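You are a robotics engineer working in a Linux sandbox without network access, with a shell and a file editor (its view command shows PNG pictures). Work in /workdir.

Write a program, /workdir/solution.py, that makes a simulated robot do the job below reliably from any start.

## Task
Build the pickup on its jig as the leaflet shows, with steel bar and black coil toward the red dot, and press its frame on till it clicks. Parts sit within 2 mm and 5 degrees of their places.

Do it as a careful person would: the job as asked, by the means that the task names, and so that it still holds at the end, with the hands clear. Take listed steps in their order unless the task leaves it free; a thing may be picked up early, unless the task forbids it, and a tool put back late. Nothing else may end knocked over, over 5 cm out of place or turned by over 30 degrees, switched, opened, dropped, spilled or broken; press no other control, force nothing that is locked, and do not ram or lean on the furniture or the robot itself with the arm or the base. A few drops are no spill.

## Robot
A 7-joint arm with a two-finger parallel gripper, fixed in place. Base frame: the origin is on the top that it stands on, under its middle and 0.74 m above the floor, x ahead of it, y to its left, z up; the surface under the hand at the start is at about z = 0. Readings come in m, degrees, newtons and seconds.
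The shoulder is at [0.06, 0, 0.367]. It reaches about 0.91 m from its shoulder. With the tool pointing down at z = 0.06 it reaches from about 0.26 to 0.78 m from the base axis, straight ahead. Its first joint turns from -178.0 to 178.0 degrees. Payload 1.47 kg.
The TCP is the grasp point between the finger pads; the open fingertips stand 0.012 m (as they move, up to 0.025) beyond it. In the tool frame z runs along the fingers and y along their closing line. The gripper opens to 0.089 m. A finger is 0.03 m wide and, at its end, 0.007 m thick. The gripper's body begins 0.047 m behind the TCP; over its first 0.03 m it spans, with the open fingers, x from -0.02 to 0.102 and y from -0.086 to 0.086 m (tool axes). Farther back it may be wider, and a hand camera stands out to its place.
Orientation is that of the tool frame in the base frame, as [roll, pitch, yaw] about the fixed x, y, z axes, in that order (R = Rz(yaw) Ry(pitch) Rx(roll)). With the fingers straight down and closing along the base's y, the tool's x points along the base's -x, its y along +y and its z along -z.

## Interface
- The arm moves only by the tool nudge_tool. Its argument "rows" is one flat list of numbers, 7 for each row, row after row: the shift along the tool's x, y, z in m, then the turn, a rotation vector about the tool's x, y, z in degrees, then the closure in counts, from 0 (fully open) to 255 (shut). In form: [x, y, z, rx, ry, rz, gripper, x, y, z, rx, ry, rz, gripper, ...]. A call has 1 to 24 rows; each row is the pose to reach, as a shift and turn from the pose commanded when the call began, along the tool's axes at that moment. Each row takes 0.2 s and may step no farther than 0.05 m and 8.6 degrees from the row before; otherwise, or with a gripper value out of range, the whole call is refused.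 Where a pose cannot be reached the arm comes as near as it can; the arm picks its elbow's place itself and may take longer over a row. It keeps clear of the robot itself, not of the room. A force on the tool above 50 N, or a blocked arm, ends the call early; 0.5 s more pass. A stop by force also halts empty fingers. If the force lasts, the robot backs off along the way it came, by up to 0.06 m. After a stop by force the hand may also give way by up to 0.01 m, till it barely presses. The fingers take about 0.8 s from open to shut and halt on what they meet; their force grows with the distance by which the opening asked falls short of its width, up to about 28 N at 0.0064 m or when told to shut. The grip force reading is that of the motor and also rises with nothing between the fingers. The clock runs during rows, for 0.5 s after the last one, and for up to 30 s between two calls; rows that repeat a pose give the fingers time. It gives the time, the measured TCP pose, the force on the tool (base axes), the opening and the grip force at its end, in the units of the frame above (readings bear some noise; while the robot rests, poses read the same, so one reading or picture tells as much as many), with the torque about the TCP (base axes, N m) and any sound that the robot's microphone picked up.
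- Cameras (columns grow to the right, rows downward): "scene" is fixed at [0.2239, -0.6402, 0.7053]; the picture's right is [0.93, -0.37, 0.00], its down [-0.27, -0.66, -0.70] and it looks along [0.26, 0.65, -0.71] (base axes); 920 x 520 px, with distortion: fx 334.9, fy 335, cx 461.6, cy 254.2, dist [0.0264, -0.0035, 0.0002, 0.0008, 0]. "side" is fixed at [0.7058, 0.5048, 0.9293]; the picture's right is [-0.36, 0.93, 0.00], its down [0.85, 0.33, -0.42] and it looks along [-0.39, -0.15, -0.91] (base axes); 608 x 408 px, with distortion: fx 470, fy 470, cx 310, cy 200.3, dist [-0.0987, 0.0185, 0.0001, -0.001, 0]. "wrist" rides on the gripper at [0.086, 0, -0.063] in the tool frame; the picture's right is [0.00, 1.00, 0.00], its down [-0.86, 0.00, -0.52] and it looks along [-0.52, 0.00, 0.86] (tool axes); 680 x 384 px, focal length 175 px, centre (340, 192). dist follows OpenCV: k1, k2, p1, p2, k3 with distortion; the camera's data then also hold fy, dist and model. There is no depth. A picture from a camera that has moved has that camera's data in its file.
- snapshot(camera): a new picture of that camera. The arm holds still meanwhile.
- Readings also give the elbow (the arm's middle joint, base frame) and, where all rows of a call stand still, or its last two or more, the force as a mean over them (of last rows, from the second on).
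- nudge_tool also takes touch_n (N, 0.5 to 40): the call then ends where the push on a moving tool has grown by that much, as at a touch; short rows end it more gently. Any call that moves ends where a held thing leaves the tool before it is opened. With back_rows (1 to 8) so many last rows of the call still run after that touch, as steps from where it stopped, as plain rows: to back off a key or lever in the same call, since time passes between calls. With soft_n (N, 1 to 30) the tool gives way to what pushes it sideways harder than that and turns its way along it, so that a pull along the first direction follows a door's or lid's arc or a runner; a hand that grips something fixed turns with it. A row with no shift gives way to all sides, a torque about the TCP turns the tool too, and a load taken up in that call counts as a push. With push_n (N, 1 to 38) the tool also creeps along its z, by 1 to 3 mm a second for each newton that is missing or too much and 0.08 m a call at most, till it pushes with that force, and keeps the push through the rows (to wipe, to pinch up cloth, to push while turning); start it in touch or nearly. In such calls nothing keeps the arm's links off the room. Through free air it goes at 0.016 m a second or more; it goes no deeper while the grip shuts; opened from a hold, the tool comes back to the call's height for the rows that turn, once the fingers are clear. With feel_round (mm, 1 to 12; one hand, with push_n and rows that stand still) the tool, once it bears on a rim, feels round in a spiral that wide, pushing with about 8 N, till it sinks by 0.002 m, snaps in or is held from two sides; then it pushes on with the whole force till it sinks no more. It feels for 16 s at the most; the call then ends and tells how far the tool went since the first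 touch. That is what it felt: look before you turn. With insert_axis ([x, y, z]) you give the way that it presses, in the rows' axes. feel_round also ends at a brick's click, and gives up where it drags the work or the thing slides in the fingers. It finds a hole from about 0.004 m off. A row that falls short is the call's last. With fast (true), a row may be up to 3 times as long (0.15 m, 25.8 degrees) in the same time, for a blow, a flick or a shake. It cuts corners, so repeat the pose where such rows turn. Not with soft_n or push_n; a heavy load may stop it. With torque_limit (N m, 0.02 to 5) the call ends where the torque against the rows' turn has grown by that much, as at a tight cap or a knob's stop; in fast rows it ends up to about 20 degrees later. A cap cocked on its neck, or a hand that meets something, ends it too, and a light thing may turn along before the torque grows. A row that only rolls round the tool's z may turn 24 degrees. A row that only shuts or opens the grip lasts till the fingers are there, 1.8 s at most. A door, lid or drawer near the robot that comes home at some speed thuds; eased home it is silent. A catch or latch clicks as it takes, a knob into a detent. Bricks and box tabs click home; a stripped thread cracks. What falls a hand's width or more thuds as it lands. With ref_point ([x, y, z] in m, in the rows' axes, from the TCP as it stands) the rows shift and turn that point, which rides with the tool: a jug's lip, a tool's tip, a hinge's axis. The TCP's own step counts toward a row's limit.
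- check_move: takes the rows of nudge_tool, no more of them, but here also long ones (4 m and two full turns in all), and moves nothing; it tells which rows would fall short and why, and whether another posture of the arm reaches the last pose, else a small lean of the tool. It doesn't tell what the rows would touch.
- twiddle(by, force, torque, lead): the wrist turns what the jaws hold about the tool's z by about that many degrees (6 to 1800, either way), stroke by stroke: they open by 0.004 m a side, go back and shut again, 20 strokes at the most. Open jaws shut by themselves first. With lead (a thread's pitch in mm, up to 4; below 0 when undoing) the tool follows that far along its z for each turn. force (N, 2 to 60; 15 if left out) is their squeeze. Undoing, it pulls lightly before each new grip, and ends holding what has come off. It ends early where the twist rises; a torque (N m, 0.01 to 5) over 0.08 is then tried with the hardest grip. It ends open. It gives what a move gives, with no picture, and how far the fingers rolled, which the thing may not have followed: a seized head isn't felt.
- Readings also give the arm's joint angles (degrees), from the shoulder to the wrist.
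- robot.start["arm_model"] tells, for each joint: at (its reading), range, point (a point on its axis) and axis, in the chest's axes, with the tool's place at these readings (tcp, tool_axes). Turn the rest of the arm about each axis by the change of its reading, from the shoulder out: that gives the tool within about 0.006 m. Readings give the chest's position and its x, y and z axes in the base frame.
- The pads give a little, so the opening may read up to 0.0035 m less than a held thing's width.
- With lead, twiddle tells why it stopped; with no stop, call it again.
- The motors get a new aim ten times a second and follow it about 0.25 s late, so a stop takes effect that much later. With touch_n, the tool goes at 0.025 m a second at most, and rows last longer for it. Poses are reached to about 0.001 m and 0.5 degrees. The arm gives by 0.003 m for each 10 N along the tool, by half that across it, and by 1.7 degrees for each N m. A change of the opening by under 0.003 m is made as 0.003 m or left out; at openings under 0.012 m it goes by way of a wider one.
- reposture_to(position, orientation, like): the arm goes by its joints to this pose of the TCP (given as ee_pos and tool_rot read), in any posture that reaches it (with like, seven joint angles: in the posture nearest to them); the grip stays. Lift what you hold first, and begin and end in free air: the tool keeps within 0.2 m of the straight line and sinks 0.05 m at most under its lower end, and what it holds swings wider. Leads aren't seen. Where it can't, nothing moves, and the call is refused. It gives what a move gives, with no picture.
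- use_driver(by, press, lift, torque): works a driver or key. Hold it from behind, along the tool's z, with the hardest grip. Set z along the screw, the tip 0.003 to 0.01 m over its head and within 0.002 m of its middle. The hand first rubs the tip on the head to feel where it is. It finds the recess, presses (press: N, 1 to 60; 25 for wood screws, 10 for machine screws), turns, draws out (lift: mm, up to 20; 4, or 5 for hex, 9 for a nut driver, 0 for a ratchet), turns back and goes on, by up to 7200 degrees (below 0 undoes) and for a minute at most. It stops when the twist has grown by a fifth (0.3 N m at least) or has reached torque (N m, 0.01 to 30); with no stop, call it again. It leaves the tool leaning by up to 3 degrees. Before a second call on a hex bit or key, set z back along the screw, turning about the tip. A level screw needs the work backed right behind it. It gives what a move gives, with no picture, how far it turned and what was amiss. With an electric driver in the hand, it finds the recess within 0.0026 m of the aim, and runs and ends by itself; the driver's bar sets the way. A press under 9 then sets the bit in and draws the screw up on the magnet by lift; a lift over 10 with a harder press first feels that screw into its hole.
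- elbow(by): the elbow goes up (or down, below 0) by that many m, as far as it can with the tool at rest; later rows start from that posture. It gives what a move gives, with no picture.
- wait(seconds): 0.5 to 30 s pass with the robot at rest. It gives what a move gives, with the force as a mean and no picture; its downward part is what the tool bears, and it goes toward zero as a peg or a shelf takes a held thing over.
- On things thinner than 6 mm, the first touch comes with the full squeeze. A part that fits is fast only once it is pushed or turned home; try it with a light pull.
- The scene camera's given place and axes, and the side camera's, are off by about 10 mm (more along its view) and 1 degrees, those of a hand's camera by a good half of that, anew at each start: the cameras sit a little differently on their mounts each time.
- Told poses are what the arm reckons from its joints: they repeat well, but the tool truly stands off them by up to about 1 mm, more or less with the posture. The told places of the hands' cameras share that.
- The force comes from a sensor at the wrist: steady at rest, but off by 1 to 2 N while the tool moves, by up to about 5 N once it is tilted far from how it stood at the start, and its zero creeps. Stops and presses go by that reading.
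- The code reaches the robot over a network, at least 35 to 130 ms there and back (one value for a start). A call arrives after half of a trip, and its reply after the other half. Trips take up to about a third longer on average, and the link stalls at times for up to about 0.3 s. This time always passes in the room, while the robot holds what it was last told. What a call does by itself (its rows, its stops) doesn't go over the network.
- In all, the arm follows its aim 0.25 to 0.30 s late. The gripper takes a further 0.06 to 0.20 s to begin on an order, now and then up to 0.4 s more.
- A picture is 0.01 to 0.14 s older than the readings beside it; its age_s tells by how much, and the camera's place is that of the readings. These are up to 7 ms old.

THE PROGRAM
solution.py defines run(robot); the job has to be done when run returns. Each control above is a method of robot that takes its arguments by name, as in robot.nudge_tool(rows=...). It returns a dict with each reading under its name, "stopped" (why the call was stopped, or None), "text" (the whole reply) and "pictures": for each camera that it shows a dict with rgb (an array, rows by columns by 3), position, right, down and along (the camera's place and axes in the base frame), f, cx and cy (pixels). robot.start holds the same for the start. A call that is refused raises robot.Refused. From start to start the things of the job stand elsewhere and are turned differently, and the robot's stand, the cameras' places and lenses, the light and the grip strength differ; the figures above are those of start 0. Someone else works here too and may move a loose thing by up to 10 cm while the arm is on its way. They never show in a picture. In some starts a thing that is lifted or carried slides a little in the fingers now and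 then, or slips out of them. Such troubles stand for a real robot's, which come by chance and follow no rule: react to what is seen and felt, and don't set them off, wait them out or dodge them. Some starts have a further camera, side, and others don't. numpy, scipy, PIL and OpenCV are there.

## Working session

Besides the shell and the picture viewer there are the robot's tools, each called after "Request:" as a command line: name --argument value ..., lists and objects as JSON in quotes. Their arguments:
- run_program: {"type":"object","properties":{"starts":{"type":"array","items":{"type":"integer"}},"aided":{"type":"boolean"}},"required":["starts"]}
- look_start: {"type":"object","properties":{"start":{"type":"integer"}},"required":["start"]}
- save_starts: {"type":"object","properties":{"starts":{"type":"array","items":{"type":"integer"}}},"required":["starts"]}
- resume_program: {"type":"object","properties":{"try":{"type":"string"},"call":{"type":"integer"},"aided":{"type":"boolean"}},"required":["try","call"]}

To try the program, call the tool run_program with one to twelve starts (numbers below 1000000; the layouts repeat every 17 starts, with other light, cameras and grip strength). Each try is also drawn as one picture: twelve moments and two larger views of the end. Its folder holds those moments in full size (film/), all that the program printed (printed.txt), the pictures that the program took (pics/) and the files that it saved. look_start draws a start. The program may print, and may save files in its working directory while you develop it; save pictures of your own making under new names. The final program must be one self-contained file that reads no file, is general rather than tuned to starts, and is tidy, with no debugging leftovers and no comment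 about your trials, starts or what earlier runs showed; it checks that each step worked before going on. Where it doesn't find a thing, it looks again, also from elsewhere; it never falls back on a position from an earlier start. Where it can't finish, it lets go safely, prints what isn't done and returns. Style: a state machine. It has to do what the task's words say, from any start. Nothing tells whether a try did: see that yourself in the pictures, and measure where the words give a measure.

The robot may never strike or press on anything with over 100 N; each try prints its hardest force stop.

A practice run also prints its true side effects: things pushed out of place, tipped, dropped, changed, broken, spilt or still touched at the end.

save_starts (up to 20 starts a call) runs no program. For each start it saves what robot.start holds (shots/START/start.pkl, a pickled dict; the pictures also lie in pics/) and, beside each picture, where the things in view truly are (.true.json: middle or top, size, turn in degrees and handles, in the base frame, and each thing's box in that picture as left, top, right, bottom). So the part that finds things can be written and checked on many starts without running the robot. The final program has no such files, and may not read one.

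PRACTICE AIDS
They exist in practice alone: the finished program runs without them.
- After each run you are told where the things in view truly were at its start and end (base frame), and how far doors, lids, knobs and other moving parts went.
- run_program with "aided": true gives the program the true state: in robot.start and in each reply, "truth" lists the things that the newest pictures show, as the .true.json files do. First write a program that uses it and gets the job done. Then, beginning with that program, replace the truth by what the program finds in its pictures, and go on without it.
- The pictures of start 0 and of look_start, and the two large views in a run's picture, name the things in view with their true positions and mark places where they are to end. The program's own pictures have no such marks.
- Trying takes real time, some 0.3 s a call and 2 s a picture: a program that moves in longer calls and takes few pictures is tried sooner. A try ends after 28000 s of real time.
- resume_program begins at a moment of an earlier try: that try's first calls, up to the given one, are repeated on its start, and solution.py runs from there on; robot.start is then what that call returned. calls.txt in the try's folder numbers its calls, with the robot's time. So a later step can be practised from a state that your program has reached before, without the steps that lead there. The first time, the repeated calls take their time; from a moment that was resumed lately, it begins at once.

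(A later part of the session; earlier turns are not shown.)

```bash
cd /workdir && cat src/a_geometry.py src/b_shapes.py && cat exp/log.py && cat build.py
```

```text
"""Builds a humbucker pickup on its jig with a seven-joint arm and its wrist camera.

Lengths are in mm, angles in degrees, and poses are 4 x 4 matrices. The bench
frame is the jig's: x along the jig, y away from its red dot, z up from the mat.
"""
import itertools
from dataclasses import dataclass
from functools import cache

import cv2
import numpy as np
from numpy.linalg import inv, norm
from scipy.spatial.transform import Rotation


# ---------------------------------------------------------------- geometry

def shift(x=0.0, y=0.0, z=0.0):
    pose = np.eye(4)
    pose[:3, 3] = x, y, z
    return pose


def turn(x=0.0, y=0.0, z=0.0):
    """A turn about the fixed x, y and z axes, in that order."""
    pose = np.eye(4)
    pose[:3, :3] = Rotation.from_euler("xyz", [x, y, z], degrees=True).as_matrix()
    return pose


def from_step(step):
    """The pose of six numbers: a shift and a rotation vector."""
    pose = shift(*step[:3])
    pose[:3, :3] = Rotation.from_rotvec(step[3:], degrees=True).as_matrix()
    return pose


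def to_step(pose):
    return np.r_[pose[:3, 3], Rotation.from_matrix(pose[:3, :3]).as_rotvec(degrees=True)]


def placed(pose, position):
    pose = pose.copy()
    pose[:3, 3] = position
    return pose


def apply(pose, points):
    return np.asarray(points, float) @ pose[:3, :3].T + pose[:3, 3]


def unit(vectors):
    return vectors / (norm(vectors, axis=-1, keepdims=True) + 1e-12)


def wrap(angle):
    return (angle + 180.0) % 360.0 - 180.0


def heading_of(pose):
    return np.degrees(np.arctan2(pose[1, 0], pose[0, 0]))


def tilt_of(pose):
    """The angle between the pose's z axis and the vertical."""
    return np.degrees(np.arccos(np.clip(pose[2, 2], -1.0, 1.0)))


def downward(position, heading, pitch=0.0):
    """A tool pose with the fingers down and the camera toward heading; pitch raises the camera."""
    return shift(*position) @ turn(x=180, z=heading) @ turn(y=pitch)


class Boxes:
    """A set of turned boxes."""

    SIGNS = np.array(list(itertools.product((-1.0, 1.0), repeat=3)))

    def __init__(self, centres, axes, halves):
        self.centres, self.axes, self.halves = centres, axes, halves

    @classmethod
    def spanning(cls, *spans):
        """Upright boxes, each given as (x0, x1, y0, y1, z0, z1)."""
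        spans = np.array(spans, float).reshape(-1, 3, 2)
        return cls(spans.mean(2), np.tile(np.eye(3), (len(spans), 1, 1)), np.ptp(spans, axis=2) / 2)

    @classmethod
    def joined(cls, sets):
        sets = [cls.spanning(), *sets]
        return cls(*(np.concatenate([getattr(s, key) for s in sets]) for key in ("centres", "axes", "halves")))

    def __getitem__(self, index):
        return Boxes(self.centres[index], self.axes[index], self.halves[index])

    def at(self, pose):
        return Boxes(apply(pose, self.centres), pose[:3, :3] @ self.axes, self.halves)

    def grown(self, margin):
        return Boxes(self.centres, self.axes, np.maximum(self.halves + margin, 0.01))

    def corners(self):
        return self.centres[:, None] + (self.SIGNS * self.halves[:, None]) @ self.axes.transpose(0, 2, 1)

    def hide(self, points, eye):
        """Whether a box lies between each point and the eye."""
        start = (points[None] - self.centres[:, None]) @ self.axes
        along = (eye - points)[None] @ self.axes + 1e-9
        low, high = (-self.halves[:, None] - start) / along, (self.halves[:, None] - start) / along
        enter, leave = np.minimum(low, high).max(2), np.maximum(low, high).min(2)
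        return ((leave > np.maximum(enter, 0.0)) & (enter < 1.0)).any(0)

    def clearance(self, other, enough=30.0):
        """A lower bound of the distance to another set, by separating axes; below 0 if they overlap."""
        apart = other.centres[None] - self.centres[:, None]
        reach = norm(self.halves, axis=1)[:, None] + norm(other.halves, axis=1)[None]
        i, j = np.nonzero(norm(apart, axis=2) < reach + enough)
        if not len(i):
            return enough
        mine, theirs = self.axes[i].transpose(0, 2, 1), other.axes[j].transpose(0, 2, 1)
        crossed = np.cross(mine[:, :, None], theirs[:, None]).reshape(-1, 9, 3)
        lines = np.concatenate([mine, theirs, unit(crossed)], axis=1)
        gaps = (np.abs(lines @ apart[i, j][..., None]) - np.abs(lines @ self.axes[i]) @ self.halves[i][..., None]
                - np.abs(lines @ other.axes[j]) @ other.halves[j][..., None])[..., 0]
        gaps[:, 6:][norm(crossed, axis=2) < 1e-3] = -np.inf
        return min(enough, gaps.max(1).min())


# ---------------------------------------------------------------- the things on the bench

UP = np.array([0.0, 0.0, 1.0])


def straight(start, end, spacing=3.0):
    """Samples of a straight edge, each a point and the edge's direction."""
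    start, end = np.array(start, float), np.array(end, float)
    count = max(1, round(norm(end - start) / spacing))
    share = (np.arange(count) + 0.5)[:, None] / count
    return np.stack([start + share * (end - start), np.tile(unit(end - start), (count, 1))], axis=1)


def curved(x, y, z, radius, start=0.0, end=360.0):
    count = max(1, round(abs(end - start) / 360 * max(8, 2.5 * radius)))
    angles = np.radians(start + (end - start) * (np.arange(count) + 0.5) / count)
    outward = np.c_[np.cos(angles), np.sin(angles), np.zeros(count)]
    return np.stack([[x, y, z] + radius * outward, np.cross(UP, outward)], axis=1)


def outline(x, y, z, radii=(0.0, 0.0), spacing=3.0):
    """A rectangle of half sizes x and y, anticlockwise, rounded by radii at its -x and +x ends."""
    back, front = (max(radius, 0.8) for radius in radii)
    runs = [straight((back - x, -y, z), (x - front, -y, z), spacing),
            straight((x - front, y, z), (back - x, y, z), spacing)]
    for side, radius, rounded in ((-1, back, radii[0]), (1, front, radii[1])):
        if y - radius > 1:
            runs.append(straight((side * x, side * (radius - y), z), (side * x, side * (y - radius), z),
                                 min(spacing, y / 2)))
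        if rounded:
            first = 90 - 90 * side
            runs.append(curved(side * (x - radius), side * (y - radius), z, radius, first, first + 90))
            runs.append(curved(side * (x - radius), side * (radius - y), z, radius, first - 90, first))
    return np.concatenate(runs)


def between_faces(samples, first, second):
    """Edge samples with the normals of the two faces that meet there."""
    faces = [np.broadcast_to(face, (len(samples), 3))[:, None] for face in (first, second)]
    return np.concatenate([samples, *faces], axis=1)


def drawn(*samples):
    """Edges that lie in an upward face."""
    return between_faces(np.concatenate(samples), UP, UP)


def rim(samples, face=UP):
    """Edges between a level face and the walls around it."""
    return between_faces(samples, face, np.cross(samples[:, 1], UP))


def prism(x, y, bottom, top, radii=(0.0, 0.0), spacing=3.0):
    edges = [rim(outline(x, y, top, radii, spacing)), rim(outline(x, y, bottom, radii, spacing), -UP)]
    if not any(radii):
        edges += [between_faces(straight((i * x, j * y, bottom + 1), (i * x, j * y, top - 1), min(spacing, 2.0)),
                                (i, 0, 0), (0, j, 0)) for i in (-1, 1) for j in (-1, 1)]
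    return np.concatenate(edges)


def moved(edges, x=0.0, y=0.0):
    edges = edges.copy()
    edges[:, 0] += x, y, 0.0
    return edges


def overturned(edges, height):
    """The same edges on the underside of a thing of that height."""
    edges = edges * (1, 1, -1)
    edges[:, 0, 2] += height
    return edges


@dataclass(eq=False)
class Shape:
    """A thing's visible edges and the boxes that fill it, from the middle of its underside."""
    size: tuple
    edges: np.ndarray
    boxes: Boxes


def jig_shape():
    marks = [curved(0, -36, 20, 8.9)] + [curved(x, y, 20, 3.6) for x in (-62, 62) for y in (-37, 37)]
    edges = [prism(74.65, 49.65, 0.9, 19.1, spacing=6), rim(outline(33.75, 15.6, 30.85)), drawn(*marks)]
    return Shape((150, 100, 32), np.concatenate(edges),
                 Boxes.spanning((-75, 75, -50, 50, 0, 20), (-34, 34, -16, 16, 20, 32)))


def rack_shape():
    edges = [prism(50, 125, 0, 6, spacing=6)]
    edges += [moved(prism(2.5, 120, 6, 16, spacing=6), x) for x in (-24, 24)]
    return Shape((100, 250, 16), np.concatenate(edges),
                 Boxes.spanning((-50, 50, -125, 125, 0, 6), (-26.5, -21.5, -120, 120, 6, 16),
                                (21.5, 26.5, -120, 120, 6, 16)))


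def baseplate_shape():
    edges = [rim(outline(36.5, 21, 8.1, (3, 3))), rim(outline(34, 18.6, 10.6, (2, 2), spacing=6))]
    for side in (-1, 1):
        edges.append(drawn(straight((side * 43.5, -5, 1.6), (side * 43.5, 5, 1.6), 2),
                           *(straight((side * 38, y, 1.6), (side * 42.5, y, 1.6), 1.5) for y in (-6, 6))))
        edges.append(moved(rim(outline(1.2, 4.5, 12.8)), side * 31.2))
    posts = [(x - 1, x + 1, y - 1, y + 1, 10, 27) for x in (-20, 20) for y in (-9.5, 9.5)]
    return Shape((73, 42, 10), np.concatenate(edges),
                 Boxes.spanning((-36.5, 36.5, -21, 21, 6, 10), (-43.5, -35, -6, 6, 0, 2), (35, 43.5, -6, 6, 0, 2),
                                (-32.4, -30, -4.5, 4.5, 10, 12.8), (30, 32.4, -4.5, 4.5, 10, 12.8), *posts))


def magnet_shape():
    return Shape((58, 10, 6), prism(29, 5, 0.4, 5.8), Boxes.spanning((-29, 29, -5, 5, 0, 6)))


def bar_shape():
    halves = np.concatenate([moved(prism(12.55, 3.8, 0.3, 6), x) for x in (-16.55, 16.55)])
    halves = halves[(np.abs(halves[:, 0, :2]) > (4.1, 2.0)).any(1)]
    top = np.concatenate([drawn(curved(-20, 0, 6, 1.4), curved(20, 0, 6, 1.4)),
                          rim(straight((3, 1.6, 6), (-3, 1.6, 6), 2)), rim(straight((-3, -1.6, 6), (3, -1.6, 6), 2))])
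    return Shape((58, 7.5, 6), np.concatenate([halves, top, overturned(top, 6)]),
                 Boxes.spanning((-29, 29, -3.75, 3.75, 0, 6)))


def coil_shape(poles):
    """A coil whose pole pieces reach up to that height; its +x end is the round one."""
    holes = drawn(curved(-20, 0, 11, 1.4), curved(20, 0, 11, 1.4))
    winding = np.concatenate([straight((-27, 8.9, z), (24, 8.9, z)) for z in (1.7, 9.4)])
    screws = [straight((x + side, 0, 11.6), (x + side, 0, poles), 1.3) for x in range(-25, 26, 10) for side in (-2, 2)]
    flank = between_faces(np.concatenate([winding, *(screws if poles > 12 else ())]), (0, 0.2, 0), (0, 0.2, 0))
    edges = [prism(33.6, 9.2, 0.7, 11, (5, 9.2)), holes, overturned(holes, 11), flank, flank * (1, -1, 1),
             drawn(*(curved(x, 0, poles, 2.15) for x in range(-25, 26, 10)))]
    return Shape((64, 18.4, 11), np.concatenate(edges),
                 Boxes.spanning((-32.3, 32.3, -9.2, 9.2, 0, 11), (-27, 27, -0.9, 0.9, 10, poles + 0.5)))


def plate_shape():
    holes = drawn(*(curved(x, -9.5, 2.9, 2.5) for x in range(-25, 26, 10)))
    return Shape((68, 37, 3), np.concatenate([prism(33.9, 18.5, 0.2, 2.9), holes, overturned(holes, 3)]),
                 Boxes.spanning((-34, 34, -18.5, 18.5, 0, 3)))


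def frame_shape():
    edges = [rim(outline(36.5, 21.1, 24, (3.4, 3.4))), drawn(outline(31.3, 15.8, 24, (2, 2))),
             rim(outline(36.5, 21.1, 0.3, (3.4, 3.4), spacing=6), -UP),
             overturned(drawn(outline(34.3, 18.9, 0, (2, 2), spacing=6)), 0)]
    return Shape((73, 42, 24), np.concatenate(edges),
                 Boxes.spanning((-36.5, 36.5, -21, -16, 0, 24), (-36.5, 36.5, 16, 21, 0, 24),
                                (-36.5, -31.5, -21, 21, 0, 24), (31.5, 36.5, -21, 21, 0, 24)))


@dataclass(eq=False)
class Part:
    """A part of the pickup.

    seat is its place from the baseplate's underside, entry the height over it at which it hangs free, and
    proud how far it stands up till it is pressed. grips are those that leave room at the seat: the axis that
    the fingers close along, how far their middle lies from the part's, and their tips' height over its
    underside. lies are the rolls at which it can rest and looks different. clarity is the usual support of its
    edges, and tones are the ranges of its darkest and its brightest look, as shares of the jig's wood.
    """
    name: str
    shape: Shape
    seat: tuple
    entry: float
    grips: tuple
    lies: tuple
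    clarity: float
    tones: tuple = ((0, 2), (0, 2))
    reversible: bool = True
    proud: float = 0.0


PALE, DARK, BLACK, STEEL = ((0.75, 2), (0, 2)), ((0, 0.45), (0, 0.52)), ((0, 0.5), (0, 0.75)), ((0.3, 0.7), (0.5, 2))
BASEPLATE = Part("baseplate", baseplate_shape(), (0, 0, 0), 14, (("y", 0, 3), ("y", -8, 3), ("y", 8, 3)), (0,), 0.40)
MAGNET = Part("magnet", magnet_shape(), (0, 0, 10.5), 20, (("y", 0, 2),), (0, 90), 0.48, DARK)
SPACER = Part("spacer", bar_shape(), (0, 9.5, 10.5), 20, (("x", 12, 1.3),), (0, 90), 0.40, PALE)
KEEPER = Part("steel bar", bar_shape(), (0, -9.5, 10.5), 20, (("x", -12, 1.3),), (0, 90), 0.38, STEEL)
CREAM_COIL = Part("cream coil", coil_shape(11), (0, 9.5, 16.5), 14, (("x", 7, 2),), (0, 90, 180), 0.38, PALE,
                  reversible=False)
BLACK_COIL = Part("black coil", coil_shape(14.3), (0, -9.5, 16.5), 14, (("x", -7.5, 2),), (0, 90, 180), 0.29, BLACK,
                  reversible=False)
FACE_PLATE = Part("face plate", plate_shape(), (0, 0, 27.5), 9, (("x", 0, -4), ("x", 0, 0)), (0,), 0.42,
                  reversible=False)
FRAME = Part("frame", frame_shape(), (0, 0, 8.5), 27, (("y", 0, 12), ("y", -8, 12), ("y", 8, 12), ("x", 0, 12)),
             (0, 90, 180), 0.48, proud=1.3)
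STEPS = (BASEPLATE, MAGNET, SPACER, KEEPER, CREAM_COIL, BLACK_COIL, FACE_PLATE, FRAME)
BASEPLATE_HEIGHT = 25.2
JIG, RACK = jig_shape(), rack_shape()
RACK_PLACES = (-170, 170)


@cache
def stack_shape(parts):
    """These parts together, each in its seat."""
    edges = [part.shape.edges.copy() for part in parts]
    for part, own in zip(parts, edges):
        own[:, 0] += part.seat
    return Shape(BASEPLATE.shape.size, np.concatenate(edges),
                 Boxes.joined(part.shape.boxes.at(shift(*part.seat)) for part in parts))


def covers(upper, lower):
    """Whether one part lies over the middle of another in the stack."""
    if FRAME in (upper, lower):
        return upper is FRAME and lower is not FRAME
    return upper.seat[2] > lower.seat[2] and abs(upper.seat[1] - lower.seat[1]) < 12
import pickle,time,traceback,warnings
warnings.simplefilter('ignore')
np.set_printoptions(precision=1,suppress=True,linewidth=170)
LOG=open('log.txt','w'); REC=[]; B=[None]; LAST={}
TN={BASEPLATE:'brass baseplate',MAGNET:'bar magnet',FRAME:'nickel pickup frame',FACE_PLATE:'walnut face plate',SPACER:'maple spacer',BLACK_COIL:'black coil',KEEPER:'steel keeper bar',CREAM_COIL:'cream coil'}
def p6(T): return np.r_[T[:3,3],Rotation.from_matrix(T[:3,:3]).as_euler('xyz',degrees=True)]
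def log(*a): print(*a,file=LOG,flush=True)
def _wrap(owner,name,after=None,before=None):
    f=owner[name] if isinstance(owner,dict) else getattr(owner,name)
    def g(*a,**k):
        if before: before(*a,**k)
        r=f(*a,**k)
        if after: after(r,*a,**k)
        return r
    g.__name__=name
    if isinstance(owner,dict): owner[name]=g
    else: setattr(owner,name,g)
def _read(r,h,reply):
    LAST['q']=reply.get('joint angles'); LAST['t']=reply.get('t'); LAST['n']=LAST.get('n',-1)+1
    if reply.get('heard'): log('   heard',reply['heard'])
    if reply.get('stopped'): log('   stop',reply['stopped'][:60],h.pose[:3,3],h.force)
    if 'short' in reply.get('text',''): log('   SHORT',[l for l in reply['text'].split('\n') if 'short' in l])
_wrap(Hand,'read',_read)
def _look(v,h):
    v.n=len(REC); LAST['n']+=1; b=B[0] and B[0].bench
    REC.append(dict(q=LAST['q'],told=v.told,mount=v.mount,gap=v.gap,f=v.focal,c=v.middle,state=LAST.get('state'),t=LAST['t'],png=cv2.imencode('.png',v.rgb)[1],
        held=B[0].held.pose if B[0].held else None,
        bench=b and dict(frame=b.frame,leaflet=b.leaflet,base=b.base,wood=b.wood,built=[STEPS.index(p) for p in b.built],loose={STEPS.index(p):x.pose for p,x in b.loose.items()})))
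_wrap(Hand,'look',_look)
for _n in 'look_out calibrate survey inspect take relay approach insert check press recover finish'.split():
    def _b(s,_n=_n):
        B[0]=s; LAST['state']=_n; log(f"[{LAST['t']}s c{LAST['n']} v{len(REC)}] {_n}",s.bench and s.part and s.part.name or '','q',np.round(LAST['q']).astype(int))
    _wrap(Builder,_n,before=_b)
def rel(P): return p6(inv(B[0].bench.frame)@P)
_wrap(Search,'find',lambda r,s,parts:log('   found',*[f'{p.name}:{rel(r[p].pose).round().astype(int).tolist() if p in r else None}' for p in parts]))
_wrap(Search,'examine',lambda r,s,p,g:log('   examine',round(r[0],2),rel(r[1].pose)))
_wrap(Bench,'is_seated',lambda r,b,p,P:norm(P[:2,3]-b.seat_of(p)[:2,3])<30 and log('   seated?',p.name,r,p6(inv(b.seat_of(p))@P)))
_wrap(globals(),'plan_transfer',lambda r,b,p:log('   plan',r and (r.spot is None or rel(r.spot),round(r.grip.width,1),r.grip.play,p6(r.grip.tool),'tilt',round(180-tilt_of(b.loose[p].pose@r.grip.tool)))))
_wrap(globals(),'find_in_hand',lambda r,p,P,v:log('   in hand',round(r[1],2),r[0].pose[:3,3]-P[:3,3],to_step(inv(P)@r[0].pose)[3:],'base',rel(B[0].bench.base)[[0,1,5]]))
_wrap(globals(),'presence',lambda r,p,*a:log('   presence',p.name,round(r,2)))
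_wrap(globals(),'adjust',lambda r,bodies,views,*a,**k:LAST['state'] in('take','calibrate') and log('   share',(100*r).round().astype(int)))
_wrap(Builder,'sight_seat',lambda r,s,p:LAST.update(goal=r))
_wrap(Hand,'rise',lambda r,h,d,*a,**k:'soft_n' in k and log('   insert',h.pose[:3,3]-LAST['goal'][:3,3],h.force))
_wrap(Hand,'open_to',lambda r,h,g:g==0 and log('   gap',round(h.gap,1),h.force))
_wrap(Hand,'line_to',lambda r,h,*a,**k:k.get('stride')==1.0 and 'touch_n' not in k and log('     bear',round(h.pose[2,3]-tip_depth(h.gap),1),round(h.gap,1),h.force))
Builder.SETBACKS=8
_print=print
def print(*a,**k):
    _print(*a,**k) if k else (_print(f"{LAST['t']}s",*[str(x)[:150] for x in a]),log('!!',*a))
def run(robot):
    t0=time.time()
    try: Builder(robot).run()
    except Exception: _print(traceback.format_exc()[-900:]); log(traceback.format_exc())
    finally: pickle.dump(REC,open('rec.pkl','wb')); _print('views',len(REC),'real',round(time.time()-t0),'cpu',round(time.process_time()))
"""build.py [extra.py ...]: concatenates src/ (and dev extras) into solution.py"""
import glob,sys
s=''.join(open(f).read() for f in sorted(glob.glob('/workdir/src/[a-z]_*.py')))
for f in sys.argv[1:]: s+='\n\n'+open(f).read()
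compile(s,'solution.py','exec'); open('/workdir/solution.py','w').write(s); print(len(s.splitlines()),'lines')
```

```bash
cd /workdir && cat src/c_vision.py; cat exp/probe.py
```

```text
# ---------------------------------------------------------------- measuring in pictures

@dataclass(eq=False)
class Body:
    """A shape at a pose, which is in the tool frame if it is held; slack tells how unsure that pose is."""
    shape: Shape
    pose: np.ndarray
    slack: tuple = (0.0,) * 6
    held: bool = False

    @property
    def boxes(self):
        return self.shape.boxes.at(self.pose)

    @property
    def centre(self):
        return apply(self.pose, (0, 0, self.shape.size[2] / 2))


class View:
    """A wrist picture. tool is the hand's pose as it was taken, and mount the camera's in the hand."""

    MOUNT = shift(86.2, 0, -62.5) @ turn(y=-31.17) @ turn(z=90)
    SLACK = (0.4, 0.4, 0.4, 0.08, 0.08, 0.08)
    LAST_ROW = 328
    GAMMA = 1.7

    def __init__(self, picture, tool, mount, gap):
        self.rgb = picture["rgb"]
        self.image = self.rgb.astype(np.float32)
        self.focal, self.middle = picture["f"], np.array([picture["cx"], picture["cy"]], float)
        self.told, self.tool, self.mount, self.gap = tool, tool, mount, gap

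    @property
    def camera(self):
        return self.tool @ self.mount

    def project(self, points):
        local = apply(inv(self.camera), points)
        return self.middle + self.focal * local[..., :2] / np.maximum(local[..., 2:], 1.0)

    def on_level(self, pixels, height):
        """Where the rays of pixels come down to a height."""
        rays = np.c_[(pixels - self.middle) / self.focal, np.ones(len(pixels))] @ self.camera[:3, :3].T
        eye = self.camera[:3, 3]
        return eye + rays * ((height - eye[2]) / np.minimum(rays[:, 2], -0.02))[:, None]

    def pose_of(self, body):
        return self.tool @ body.pose if body.held else body.pose

    def shows(self, points, others=()):
        """Whether each point is in the picture and hidden neither by the fingers nor by other bodies."""
        pixels = self.project(points)
        inside = ((pixels > 5) & (pixels < (self.rgb.shape[1] - 6, self.LAST_ROW))).all(-1)
        screens = [finger_boxes(self.gap).grown(1.2).at(self.tool)]
        screens += [body.shape.boxes.grown(-0.9).at(self.pose_of(body)) for body in others]
        return inside & ~Boxes.joined(screens).hide(points, self.camera[:3, 3])

    def visible_edges(self, body, others):
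        pose, edges = self.pose_of(body), body.shape.edges
        sight = unit(apply(inv(pose), self.camera[:3, 3]) - edges[:, 0])
        edges = edges[(edges[:, 2:] @ sight[..., None]).max((1, 2)) > 0.12]
        return edges[self.shows(apply(pose, edges[:, 0]), others)]

    def find_edges(self, points, directions, reach):
        """Looks across each edge sample: gives the normal, the offset along it and the contrast found.

        The picture's gamma is undone, since with it blur would push edges toward their dark side.
        """
        pixels = self.project(points)
        along = unit(self.project(points + 0.1 * directions) - pixels)
        across = along[:, ::-1] * (1, -1)
        steps = np.arange(-reach - 1, reach + 1.01, 0.25)
        lines = pixels[:, None] + steps[:, None] * across[:, None]
        profile = sum(sample(self.image, lines + side * along[:, None], cv2.INTER_CUBIC) for side in (-0.7, 0, 0.7))
        profile = np.maximum(profile / 3, 0)
        level = profile.mean(1, keepdims=True) + 3
        profile = level / self.GAMMA * (profile / level) ** self.GAMMA
        slope = norm(profile[:, 4:] - profile[:, :-4], axis=2)
        before, here, after, steps = slope[:, :-2], slope[:, 1:-1], slope[:, 2:], steps[3:-3]
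        peaks = np.where((here >= before) & (here > after), here * np.exp(-0.5 * (steps / reach) ** 2), 0.0)
        best = np.arange(len(points)), peaks.argmax(1)
        fine = 0.5 * (before - after)[best] / ((before - 2 * here + after)[best] - 1e-9)
        return across, steps[best[1]] + 0.25 * np.clip(fine, -1, 1), np.where(peaks[best] > 0, here[best], 0.0)


def sample(image, pixels, method=cv2.INTER_LINEAR):
    pixels = pixels.astype(np.float32)
    return cv2.remap(image, pixels[..., 0], pixels[..., 1], method, borderMode=cv2.BORDER_REPLICATE)


def adjust(bodies, views, others=(), reaches=(4, 3, 2, 1.5, 1.2), mount_slack=(0.0,) * 6):
    """Moves bodies, views and the camera's mount, each within its slack, till the edges fit the pictures.

    Gives for each body the share of its visible edges that were found in place.
    """
    slack = np.concatenate([mount_slack, *(body.slack for body in bodies), *(View.SLACK for _ in views)])
    stiffness = 1 / np.maximum(slack, 1e-4) ** 2
    state = np.zeros(len(slack))
    first_mount, first_poses = views[0].mount, [body.pose for body in bodies]
    for view in views:
        view.tool = view.told
    for reach in reaches:
        matrix, vector = np.diag(stiffness), -stiffness * state
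        found, sought = np.zeros(len(bodies)), np.zeros(len(bodies))
        for (b, body), (v, view) in itertools.product(enumerate(bodies), enumerate(views)):
            edges = view.visible_edges(body, [*bodies, *others])
            if not len(edges):
                continue
            pose = view.pose_of(body)
            points = apply(pose, edges[:, 0])
            across, offset, contrast = view.find_edges(points, edges[:, 1] @ pose[:3, :3].T, reach)
            local = apply(inv(view.camera), points)
            pull = np.c_[across, -(across * local[:, :2]).sum(1) / local[:, 2]] * view.focal / local[:, 2:]
            pull = pull @ view.camera[:3, :3].T
            slopes = np.hstack([-wrench(view.camera, points, pull), wrench(pose, points, pull),
                                -wrench(view.tool, points, pull) * (not body.held)])
            weight = np.clip((contrast - 3) / 14, 0, 1) / (1 + (4 * offset / reach) ** 2) / 0.4 ** 2
            index = np.concatenate([6 * k + np.arange(6) for k in (0, 1 + b, 1 + len(bodies) + v)])
            matrix[np.ix_(index, index)] += slopes.T @ (slopes * weight[:, None])
            vector[index] += slopes.T @ (weight * offset)
            found[b] += ((contrast > 5) & (np.abs(offset) < 0.6)).sum()
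            sought[b] += len(edges)
        state += np.linalg.solve(matrix, vector)
        steps = [from_step(step) for step in state.reshape(-1, 6)]
        for body, pose, step in zip(bodies, first_poses, steps[1:]):
            body.pose = pose @ step
        for view, step in zip(views, steps[1 + len(bodies):]):
            view.tool, view.mount = view.told @ step, first_mount @ steps[0]
    return found / np.maximum(sought, 12)


def wrench(frame, points, pulls):
    """How far points move along their pulls for each mm and degree of a step of the frame that carries them."""
    pulls = pulls @ frame[:3, :3]
    return np.c_[pulls, np.radians(np.cross(apply(inv(frame), points), pulls))]


def tip_depth(gap):
    """How far the fingertips stand beyond the TCP at an opening."""
    return np.sqrt(55 ** 2 - (gap / 2 - 8.9) ** 2) - 29.6


def finger_boxes(gap):
    tip, inner = tip_depth(gap), gap / 2
    sections = ((15, 7, tip - 18, tip), (16, 15, tip - 42, tip - 18), (20, 42, -77, tip - 42))
    return Boxes.spanning(*((-width, width, side * inner, side * (inner + thickness), top, bottom)
                            for width, thickness, top, bottom in sections for side in (-1, 1)))
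def run(robot):
    np.set_printoptions(precision=1,suppress=True)
    h=Hand(robot); h.closure=0 if h.gap>80 else 255; home=h.pose; print(robot.start['t'],robot.start['joint angles'],h.pose[:3,3],h.gap,robot.start['elbow'])
    for by in (0.3,0.3):
        r=h.read(robot.elbow(by=by)); print(r['t'],r['joint angles'],to_step(inv(home)@h.pose),r['elbow'],h.gap,r['stopped'],[l for l in r['text'].split('\n') if ':' not in l or 'elbow' in l])
    h.rest(); print(to_step(inv(home)@h.pose))
    r=h.read(robot.nudge_tool(rows=[0,0,-0.01,0,0,0,h.closure])); print(r['joint angles'],to_step(inv(home)@h.pose))
```

```bash
cd /workdir && cat src/d_search.py
```

```text
# ---------------------------------------------------------------- searching in pictures

class EdgeMap:
    """The edges of a view that known bodies don't explain.

    Each pixel holds the edge's normal as a complex number of twice its angle, so that the edge's
    polarity drops out, and a weight: 0 where the view tells nothing, and less for what is far off.
    """

    def __init__(self, view, known=(), furniture=None):
        self.view, self.eye = view, view.camera[:3, 3]
        image = 12 * view.image ** 0.6
        image = 2 * image - image.mean(2, keepdims=True)
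        normals = ((cv2.Sobel(image, -1, 1, 0) + 1j * cv2.Sobel(image, -1, 0, 1)) ** 2).sum(2) / 64
        power = np.abs(normals)
        ridges = cv2.morphologyEx(np.sqrt(power), cv2.MORPH_TOPHAT, np.ones((7, 7))) ** 2
        normals *= ridges / (cv2.dilate(ridges, np.ones((3, 3))) + 30 + 6 * np.median(power)) / (power + 1e-6)
        self.fine = np.dstack([normals.real, normals.imag, np.ones_like(power)])
        self.weigh(self.usable(known, furniture))

    def weigh(self, weight):
        self.fine *= weight[..., None]
        self.coarse = cv2.GaussianBlur(self.fine, (0, 0), 1.3) * np.float32([2.2, 2.2, 1.0])

    def usable(self, known, furniture):
        view, (rows, columns) = self.view, self.view.rgb.shape[:2]
        pixels = np.dstack(np.meshgrid(np.arange(1.5, columns, 4), np.arange(1.5, rows, 4)))
        ground = view.on_level(pixels.reshape(-1, 2), 0.0)
        weight = view.shows(ground) / (1 + (norm(ground - self.eye, axis=1) / (self.eye[2] + 90)) ** 4)
        if furniture is not None:
            weight *= ~furniture.grown(5).hide(ground, self.eye)
        weight = cv2.resize(weight.reshape(pixels.shape[:2]).astype(np.float32), (columns, rows))
        for body in known:
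            edges = view.visible_edges(body, known)
            ends = apply(view.pose_of(body), edges[:, :1] + np.array([[-3.5], [3.5]]) * edges[:, 1:2])
            cv2.polylines(weight, list(np.round(view.project(ends)).astype(np.int32)), False, 0.0, 2)
        return weight

    def blank(self, boxes):
        """Leaves out all that these boxes cover."""
        weight = np.ones(self.fine.shape[:2], np.float32)
        for corners in boxes.grown(2.0).corners():
            if apply(inv(self.view.camera), corners)[:, 2].min() > 15:
                cv2.fillConvexPoly(weight, cv2.convexHull(np.round(self.view.project(corners)).astype(np.int32)), 0.0)
        self.weigh(weight)

    def response(self, edges, poses, layers):
        """For a shape at each pose: how well its edges are borne out, and the weight of that, by edge sample."""
        points, directions, first, second = edges.astype(np.float32).transpose(1, 2, 0)
        local = (inv(self.view.camera) @ poses).astype(np.float32)
        eye = -np.einsum("nji,nj->ni", local[:, :3, :3], local[:, :3, 3])
        facing = np.maximum(*(eye @ face - (points * face).sum(0) for face in (first, second)))
        x, y, z = (local[:, :3, :3] @ points + local[:, :3, 3:]).transpose(1, 0, 2)
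        dx, dy, dz = (local[:, :3, :3] @ directions).transpose(1, 0, 2)
        z = np.maximum(z, 1.0)
        x, y = x / z, y / z
        dx, dy = dx - x * dz, dy - y * dz
        column, row = self.view.middle.astype(np.float32)
        focal = np.float32(self.view.focal)
        real, imag, weight = cv2.remap(layers, column + focal * x, row + focal * y, cv2.INTER_LINEAR).transpose(2, 0, 1)
        agreement = (real * (dy * dy - dx * dx) - imag * 2 * dx * dy) / (dx * dx + dy * dy + 1e-6)
        seen = facing > 0.12 * norm(eye, axis=1, keepdims=True)
        return np.minimum(agreement, weight) * seen, weight * seen

    def sightings(self, count, area, random):
        """Pairs of pixels that lie along unexplained edges over an area, the clearer edges more often."""
        normals = self.coarse[..., 0] + 1j * self.coarse[..., 1]
        rows, columns = np.nonzero(np.abs(normals) > 0.25 * self.coarse[..., 2] + 0.02)
        pixels, normals = np.c_[columns, rows].astype(float), normals[rows, columns]
        odds = np.abs(normals) ** 2 * area(self.view.on_level(pixels, 15.0))
        picks = np.repeat(np.arange(len(odds)), random.poisson(odds * count / max(odds.sum(), 20)))
        along = 1j * np.sqrt(normals[picks] / np.abs(normals[picks]))
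        return pixels[picks], pixels[picks] + np.c_[along.real, along.imag]


def support(edges, poses, maps, fine=False):
    """How well the pictures bear out a shape's edges at each pose: about 0 for none and 1 for all of them."""
    found, sought = np.zeros((2, len(poses), len(edges)), np.float32)
    for edge_map in maps:
        agreement, weight = edge_map.response(edges, poses, edge_map.fine if fine else edge_map.coarse)
        found += agreement
        sought += weight
    return found.sum(1) / (np.maximum(sought, 0.35 * sought.max(1, keepdims=True)) + 0.1).sum(1)


class Relief:
    """The heights of the known things over the mat, in cells of 1 mm."""

    CORNER = np.array([-300, -900])

    def __init__(self, boxes):
        self.heights = np.zeros((1800, 1300), np.float32)
        for corners in sorted(boxes.corners(), key=lambda corners: corners[:, 2].max()):
            hull = cv2.convexHull(np.round(corners[:, :2] - self.CORNER).astype(np.int32))
            cv2.fillConvexPoly(self.heights, hull, float(corners[:, 2].max()))

    def under(self, points):
        cells = np.clip(np.round(points[..., :2] - self.CORNER).astype(int), 0, (1299, 1799))
        return self.heights[cells[..., 1], cells[..., 0]]


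def roll_of(pose):
    """How a part lies: upright (0), on a side (90 or -90) or on its top (180)."""
    return 90 * round(np.degrees(np.arctan2(pose[2, 1], pose[2, 2])) / 90)


def footing(part, roll):
    """The middle of the face that a part lies on, as a pose in its frame, and its size as it lies."""
    corners = apply(turn(x=roll), part.shape.boxes.corners().reshape(-1, 3))
    low, high = corners.min(0), corners.max(0)
    size = part.shape.size if roll % 180 == 0 else high - low
    return turn(x=-roll) @ shift(0, (low[1] + high[1]) / 2, low[2]), size


class Lie:
    """A part on one of its faces. Its states are rows of x, y, lift over what bears it, roll, pitch and heading."""

    SLOPES = np.array(list(itertools.product(range(-40, 41, 10), range(-36, 37, 6))), np.float32)

    def __init__(self, part, roll, relief):
        foot, self.size = footing(part, roll)
        self.part, self.relief, self.from_foot = part, relief, inv(foot)
        corners = part.shape.boxes.at(self.from_foot).corners()
        self.sole = np.concatenate([
            outline(*(high - low)[:2] / 2, low[2], spacing=5)[:, 0] + (*(low + high)[:2] / 2, 0)
            for low, high in zip(corners.min(1), corners.max(1)) if min((high - low)[:2]) > 4])

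    def footprints(self, states):
        """The poses of the face that it lies on, and the points of its underside, at a height of 0."""
        poses = np.tile(np.eye(4), (len(states), 1, 1))
        poses[:, :3, :3] = Rotation.from_euler("xyz", states[:, 3:], degrees=True).as_matrix()
        poses[:, :2, 3] = states[:, :2]
        return poses, self.sole @ poses[:, :3, :3].transpose(0, 2, 1) + poses[:, None, :3, 3]

    def poses(self, states):
        poses, points = self.footprints(states)
        poses[:, 2, 3] = (self.relief.under(points) - points[..., 2]).max(1) + states[:, 2]
        return poses @ self.from_foot

    def tipped(self, states):
        """Level states, each tipped so that its middle comes to rest as low as it can."""
        heights = self.relief.under(self.footprints(states)[1]) - self.sole[:, 2].astype(np.float32)
        uneven = np.ptp(heights + self.sole[:, 2], axis=1) > 1
        rises = (np.tan(np.radians(self.SLOPES)) @ (self.sole[:, 1::-1] * (1, -1)).T).astype(np.float32)
        middles = np.array([(heights[uneven] - rise).max(1) for rise in rises])
        states[uneven, 3:5] = self.SLOPES[(middles + 0.01 * norm(self.SLOPES, axis=1, keepdims=True)).argmin(0)]
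        return states

    def guesses(self, maps, area, count, random):
        """States that put one of the long upper edges on an edge in a picture."""
        length, breadth, height = self.size
        states = []
        for edge_map in maps:
            pixels, further = edge_map.sightings(count / len(maps), area, random)
            view, draws = edge_map.view, random.uniform(-1, 1, (3, len(pixels)))
            level = self.relief.under(view.on_level(pixels, 15.0)) + height + 20 * np.maximum(draws[0], 0)
            points = view.on_level(pixels, level)
            along = unit(view.on_level(further, level) - points)
            points += (along.T * draws[1] * length / 2 + np.cross(UP, along).T * np.sign(draws[2]) * breadth / 2).T
            headings = np.degrees(np.arctan2(along[:, 1], along[:, 0])) + 180 * random.integers(2, size=len(pixels))
            states.append(np.c_[points[:, :2], np.zeros((len(points), 3)), headings])
        return self.tipped(np.concatenate(states))

    def climb(self, states, maps, random):
        """Improves each state by ever smaller random steps. Gives the states and their support."""
        edges = self.part.shape.edges
        edges = edges[::1 + len(edges) // 110]
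        for scale in (1.0, 1.0, 0.8, 0.6, 0.5, 0.4, 0.3, 0.25, 0.2):
            steps = random.normal(size=(len(states), 36, 6)) * scale * (4, 1.6, 2, 10, 5, 4)
            steps *= random.random(steps.shape) < 0.55
            steps[:, 0] = 0
            slide = (steps[..., 0] + 1j * steps[..., 1]) * np.exp(1j * np.radians(states[:, 5:]))
            steps[..., 0], steps[..., 1] = slide.real, slide.imag
            trials = (states[:, None] + steps).reshape(-1, 6)
            trials[:, 3:5] = trials[:, 3:5].clip(-48, 48)
            scores = support(edges, self.poses(trials), maps, fine=scale < 0.45) - 0.008 * np.abs(trials[:, 2])
            best = scores.reshape(len(states), -1).argmax(1) + 36 * np.arange(len(states))
            states, scores = trials[best], scores[best]
        return states, scores


def distinct(states, scores, count, spacing):
    """The best states that lie apart from each other."""
    kept = []
    for index in np.argsort(-scores)[:1500]:
        apart = states[kept] - states[index]
        if np.all(norm(apart[:, :2], axis=1) + np.abs(wrap(2 * apart[:, 5])) / 4 > spacing):
            kept.append(index)
            if len(kept) == count:
                break
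    return kept


def shades(points, views, screens):
    """The middle red level at the points, for each near view that shows most of them."""
    levels = []
    for view in views:
        eye = view.camera[:3, 3]
        seen = view.shows(points) & ~screens.hide(points, eye) & (norm(points - eye, axis=1) < 1.7 * eye[2])
        if seen.mean() > 0.5:
            levels.append(np.median(sample(view.image, view.project(points[seen])[None])[0, :, 0]))
    return np.array(levels)


class Search:
    """A search for loose parts in some views of the bench."""

    def __init__(self, bench, views, area):
        self.bench, self.views, self.area = bench, views, area
        self.furniture = bench.furniture()
        self.maps = [EdgeMap(view, bench.fixtures(), self.furniture) for view in views]
        self.known = [body.boxes for body in bench.fixtures()]
        self.random = np.random.default_rng(len(views))
        for body in bench.loose.values():
            self.settle(body)

    def settle(self, body):
        self.known.append(body.boxes)
        for edge_map in self.maps:
            edge_map.blank(body.boxes)

    def merit(self, part, pose, score):
        """Above 0 if the part may be there: its edges' support, less for a tone that it shouldn't show."""
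        foot, (length, breadth, height) = footing(part, roll_of(pose))
        points = apply(pose @ foot, outline(length / 2 - 4, breadth / 2 - 1.6, height, spacing=2)[:, 0])
        levels = shades(points, self.views, Boxes.joined([*self.known, self.furniture]).grown(-1)) / self.bench.wood
        extremes = np.array([levels.min(), levels.max()]) if len(levels) else np.array([0.6, 0.6])
        return score / part.clarity - 0.45 - 1.2 * np.abs(extremes - extremes.clip(*np.transpose(part.tones))).sum()

    def candidates(self, part):
        """Likely poses of a part, as pairs of merit and body, the best first."""
        relief, found = Relief(Boxes.joined(self.known)), []
        edges = part.shape.edges[::1 + len(part.shape.edges) // 50]
        for roll in part.lies:
            lie = Lie(part, roll, relief)
            states = lie.guesses(self.maps, self.area, 6000, self.random)
            if not len(states):
                continue
            states = states[distinct(states, support(edges, lie.poses(states), self.maps), 18, 7)]
            states, scores = lie.climb(states, self.maps, self.random)
            kept = distinct(states, scores, 7, 12)
            for score, pose in zip(scores[kept], lie.poses(states[kept])):
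                body = Body(part.shape, pose)
                merit = self.merit(part, pose, score) - 0.03 * (roll != 0)
                if merit > 0 and body.boxes.clearance(self.furniture, 1) > -3:
                    found.append((merit, body))
        return sorted(found, key=lambda entry: -entry[0])[:8]

    def examine(self, part, guesses):
        """Fits a part closely from each guess, every way round. Gives the best merit and its body."""
        turns = [turn()] + [turn(z=180)] * (not part.reversible)
        turns += [way @ turn(x=180) for way in turns if 180 in part.lies]
        middle, fits = shift(z=part.shape.size[2] / 2), []
        for guess, way in itertools.product(guesses, turns):
            body = Body(part.shape, guess @ middle @ way @ inv(middle), (2, 2, 2, 6, 4, 4))
            adjust([body], self.views, self.bench.bodies(without=part), reaches=(3, 2, 1.5, 1.2))
            score = support(part.shape.edges, body.pose[None], self.maps, fine=True)[0]
            fits.append((self.merit(part, body.pose, score), body))
        return max(fits, key=lambda fit: fit[0], default=(0.0, None))

    def bedded(self, part, pose):
        """A measured pose, made level if it is about that of the part lying flat on what is under it."""
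        if 180 not in part.lies and roll_of(pose) % 360 >= 180:
            pose = pose @ shift(z=part.shape.size[2]) @ turn(x=180)
        lie = Lie(part, roll_of(pose), Relief(Boxes.joined(self.known)))
        centre = (pose @ shift(z=part.shape.size[2] / 2))[:3, 3]
        state = np.array([[*centre[:2], 0, 0, 0, heading_of(pose)]])
        level = lie.poses(state)[0]
        level[:2, 3] += (centre - apply(level, (0, 0, part.shape.size[2] / 2)))[:2]
        corners = part.shape.boxes.corners().reshape(-1, 3)
        doubt = 4.0 if np.ptp(lie.relief.under(lie.footprints(state)[1])) < 1 else 2.2
        return level if np.abs(apply(level, corners) - apply(pose, corners))[:, 2].max() < doubt else pose

    def find(self, parts):
        """The bodies of as many of the parts as are found. Large ones go first, since their rims look like bars."""
        found = {}
        for group in ([part for part in parts if part.shape.size[1] > 30], parts, parts):
            group = [part for part in group if part not in found]
            for part, body in zip(group, best_choice([self.candidates(part) for part in group])[1]):
                if body:
                    found[part] = body
                    self.settle(body)
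        return found


def best_choice(options, taken=()):
    """The greatest sum of merits, with one body or None from each list, such that no two bodies overlap."""
    if not options:
        return 0.0, []
    best, ceiling = (-1.0, []), sum(entries[0][0] for entries in options[1:] if entries)
    for merit, body in [*options[0], (0.0, None)]:
        if merit + ceiling > best[0] and not (body and any(overlap(body, other) for other in taken)):
            total, rest = best_choice(options[1:], (*taken, body) if body else taken)
            best = max(best, (merit + total, [body, *rest]), key=lambda entry: entry[0])
    return best


def overlap(first, second):
    """Whether two bodies stand in each other's place, seen from above."""
    columns = [Boxes(body.centre[None] * (1, 1, 0), turn(z=heading_of(body.pose))[None, :3, :3],
                     np.array([[body.shape.size[0] / 2, body.shape.size[1] / 2, 20.0]])) for body in (first, second)]
    return columns[0].clearance(columns[1], 1) < 0.5


def clear_share(body, views, maps, others, edges_of=None):
    """The mean agreement of the pictures with a body's visible edges; edges_of may pick among them."""
    found = sought = 0.0
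    for view, edge_map in zip(views, maps):
        edges = view.visible_edges(body, [body, *others])
        edges = edges_of(edges, view) if edges_of else edges
        if len(edges):
            agreement, weight = edge_map.response(edges, view.pose_of(body)[None], edge_map.fine)
            found, sought = found + agreement.sum(), sought + weight.sum()
    return found / (sought + 3)


def colour_share(part, body, under, views):
    """How much of a part's top looks unlike what it covers: the magnet and the steel bar are grey on brass,
    and the face plate is evenly brown on a cream and a black coil."""
    length, breadth, height = part.shape.size
    top = apply(body.pose, outline(length / 2 - 4, max(breadth / 2 - 3, 2), height)[:, 0])
    colours = [sample(view.image, view.project(top)[None])[0, view.shows(top, under)] for view in views]
    if part is FACE_PLATE:
        alike = [np.abs(np.log((red + 1) / (np.median(red) + 1))) < 0.4 for red, _, _ in map(np.transpose, colours) if len(red)]
    else:
        alike = [blue > 0.5 * red for red, _, blue in map(np.transpose, colours)]
    return sum(map(np.sum, alike)) / (sum(map(len, alike)) + 3)


def presence(part, body, under, views):
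    """About 1 if the views show a part on the bodies under it, and about 0 or less if they don't.

    Its own edges count where those bodies don't explain them, and the edges that it should hide count against it.
    Parts that share most edges with their neighbours are also told by their colour.
    """
    own = clear_share(body, views, [EdgeMap(view, under) for view in views], under) / part.clarity
    cover, base = body.boxes.grown(-1), under[-1]
    hidden = clear_share(base, views, [EdgeMap(view) for view in views], under,
                         lambda edges, view: edges[cover.hide(apply(base.pose, edges[:, 0]), view.camera[:3, 3])])
    colour = colour_share(part, body, under, views) if part in (MAGNET, KEEPER, FACE_PLATE) else 0.0
    return max(own - 2 * hidden, 2 * colour - 1)


def find_in_hand(part, pose, view):
    """The body of a held part, which may have slid and turned between the pads, and how clearly it shows.

    One view tells little of the distance, so a slide is taken to be downward where that fits as well.
    """
    pivot, maps = shift(*apply(pose, (0, 0, part.shape.size[2] / 2))), [EdgeMap(view)]
    odds = np.array((0.1, 0.1, 0.03, 0.03, 0.015, 0.03))
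    slides = np.array(list(itertools.product(range(-6, 7, 2), [0], range(13), [0], range(-32, 33, 4), [0])))
    poses = np.array([pivot @ from_step(slide) @ inv(pivot) @ pose for slide in slides])
    scores = support(part.shape.edges, view.tool @ poses, maps) / part.clarity - norm(slides * odds, axis=1)
    fits = []
    for guess in (pose, *poses[np.argsort(-scores)[:6]]):
        body = Body(part.shape, guess, (0.5, 0.5, 1.5, 2, 2, 0.7), held=True)
        adjust([body], [view], reaches=(2, 1.5, 1.2, 1.2))
        score = clear_share(body, [view], maps, ()) / part.clarity
        fits.append((score - norm(odds * to_step(inv(pivot) @ body.pose @ inv(pose) @ pivot)), score, body))
    _, score, body = max(fits, key=lambda fit: fit[0])
    return body, score


def red_spots(view):
    """The middles of the patches that could be the jig's red dot, the reddest first."""
    image = cv2.GaussianBlur(view.image, (0, 0), 0.7)
    redness, spots = image[..., 0] / (image[..., 1:].max(2) + 1) * (image[..., 0] > 50), []
    for least in (2.9, 2.3, 1.85, 1.5):
        _, _, stats, middles = cv2.connectedComponentsWithStats((redness > least).astype(np.uint8))
        middle, right, below = (view.on_level(middles + step, 20.0) for step in ((0, 0), (1, 0), (0, 1)))
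        areas = stats[:, cv2.CC_STAT_AREA] * norm(np.cross(right - middle, below - middle), axis=1)
        spots += [spot for spot in middle[(areas > 110) & (areas < 500) & (norm(middle, axis=1) < 950)]
                  if all(norm(spot - known) > 4 for known in spots)]
    return spots


def find_jig(view):
    """The jig's pose from its red dot and the edges around it, or None."""
    poses = np.array([shift(x, y) @ turn(z=heading) @ shift(y=36)
                      for x, y, _ in red_spots(view) for heading in range(0, 360, 2)])
    if not len(poses):
        return None
    edges = np.concatenate([JIG.edges, *(moved(RACK.edges[::4], x) for x in RACK_PLACES)])
    scores = support(edges, poses, [EdgeMap(view)])
    return poses[scores.argmax()] if scores.max() > 0.15 else None


def fit_jig(guess, views):
    """The jig's pose and the camera's mount that fit views from several sides, and the share of edges found.

    The camera is first shifted in the hand till the sightings of the red dot come together.
    """
    dot = apply(guess, (0, -36, 20))
    matrix, vector = [np.eye(5) / 8], [np.zeros(5)]
    for view in views:
        for spot in [spot for spot in red_spots(view) if norm(spot - dot) < 45][:1]:
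            ray = spot - view.camera[:3, 3]
            slide = (np.eye(3) - np.outer(ray / ray[2], UP)) @ view.camera[:3, :3]
            matrix.append(np.c_[np.eye(2), -slide[:2]] * 200 / norm(ray))
            vector.append((spot - dot)[:2] * 200 / norm(ray))
    x, y, *offset = np.linalg.lstsq(np.concatenate(matrix), np.concatenate(vector), rcond=None)[0]
    for view in views:
        view.mount = view.mount @ shift(*offset)
    return refit_jig(shift(x, y) @ guess, views, (8, 6, 4, 3, 3, 2, 1.5, 1.2))


def refit_jig(pose, views, reaches):
    jig = Body(JIG, pose, (10, 10, 0, 0, 0, 3))
    share, = adjust([jig], views, reaches=reaches, mount_slack=(6, 6, 6, 0.7, 0.7, 0.7))
    return jig.pose, views[0].mount, share


def find_leaflet(frame, views):
    """The pose of the leaflet's sheet, which leans back from a line behind the jig, or None."""
    maps = [EdgeMap(view) for view in views]
    foot = straight((-210, 0, 0), (210, 0, 0), 8)
    sides = [straight((x, 0, 0), (x, 200, 0), 8) for x in (-210, 210)]
    poses = np.array([frame @ shift(0, y) @ turn(x=63, z=yaw) for y in range(130, 300, 3) for yaw in range(-14, 15)])
    poses = poses[np.argsort(-support(drawn(foot[8:-8]), poses, maps))[:25]]
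    poses = np.array([pose @ shift(x) for pose in poses for x in range(-120, 121, 3)])
    scores = support(drawn(foot, *sides), poses, maps)
    return poses[scores.argmax()] if scores.max() > 0.2 else None
```

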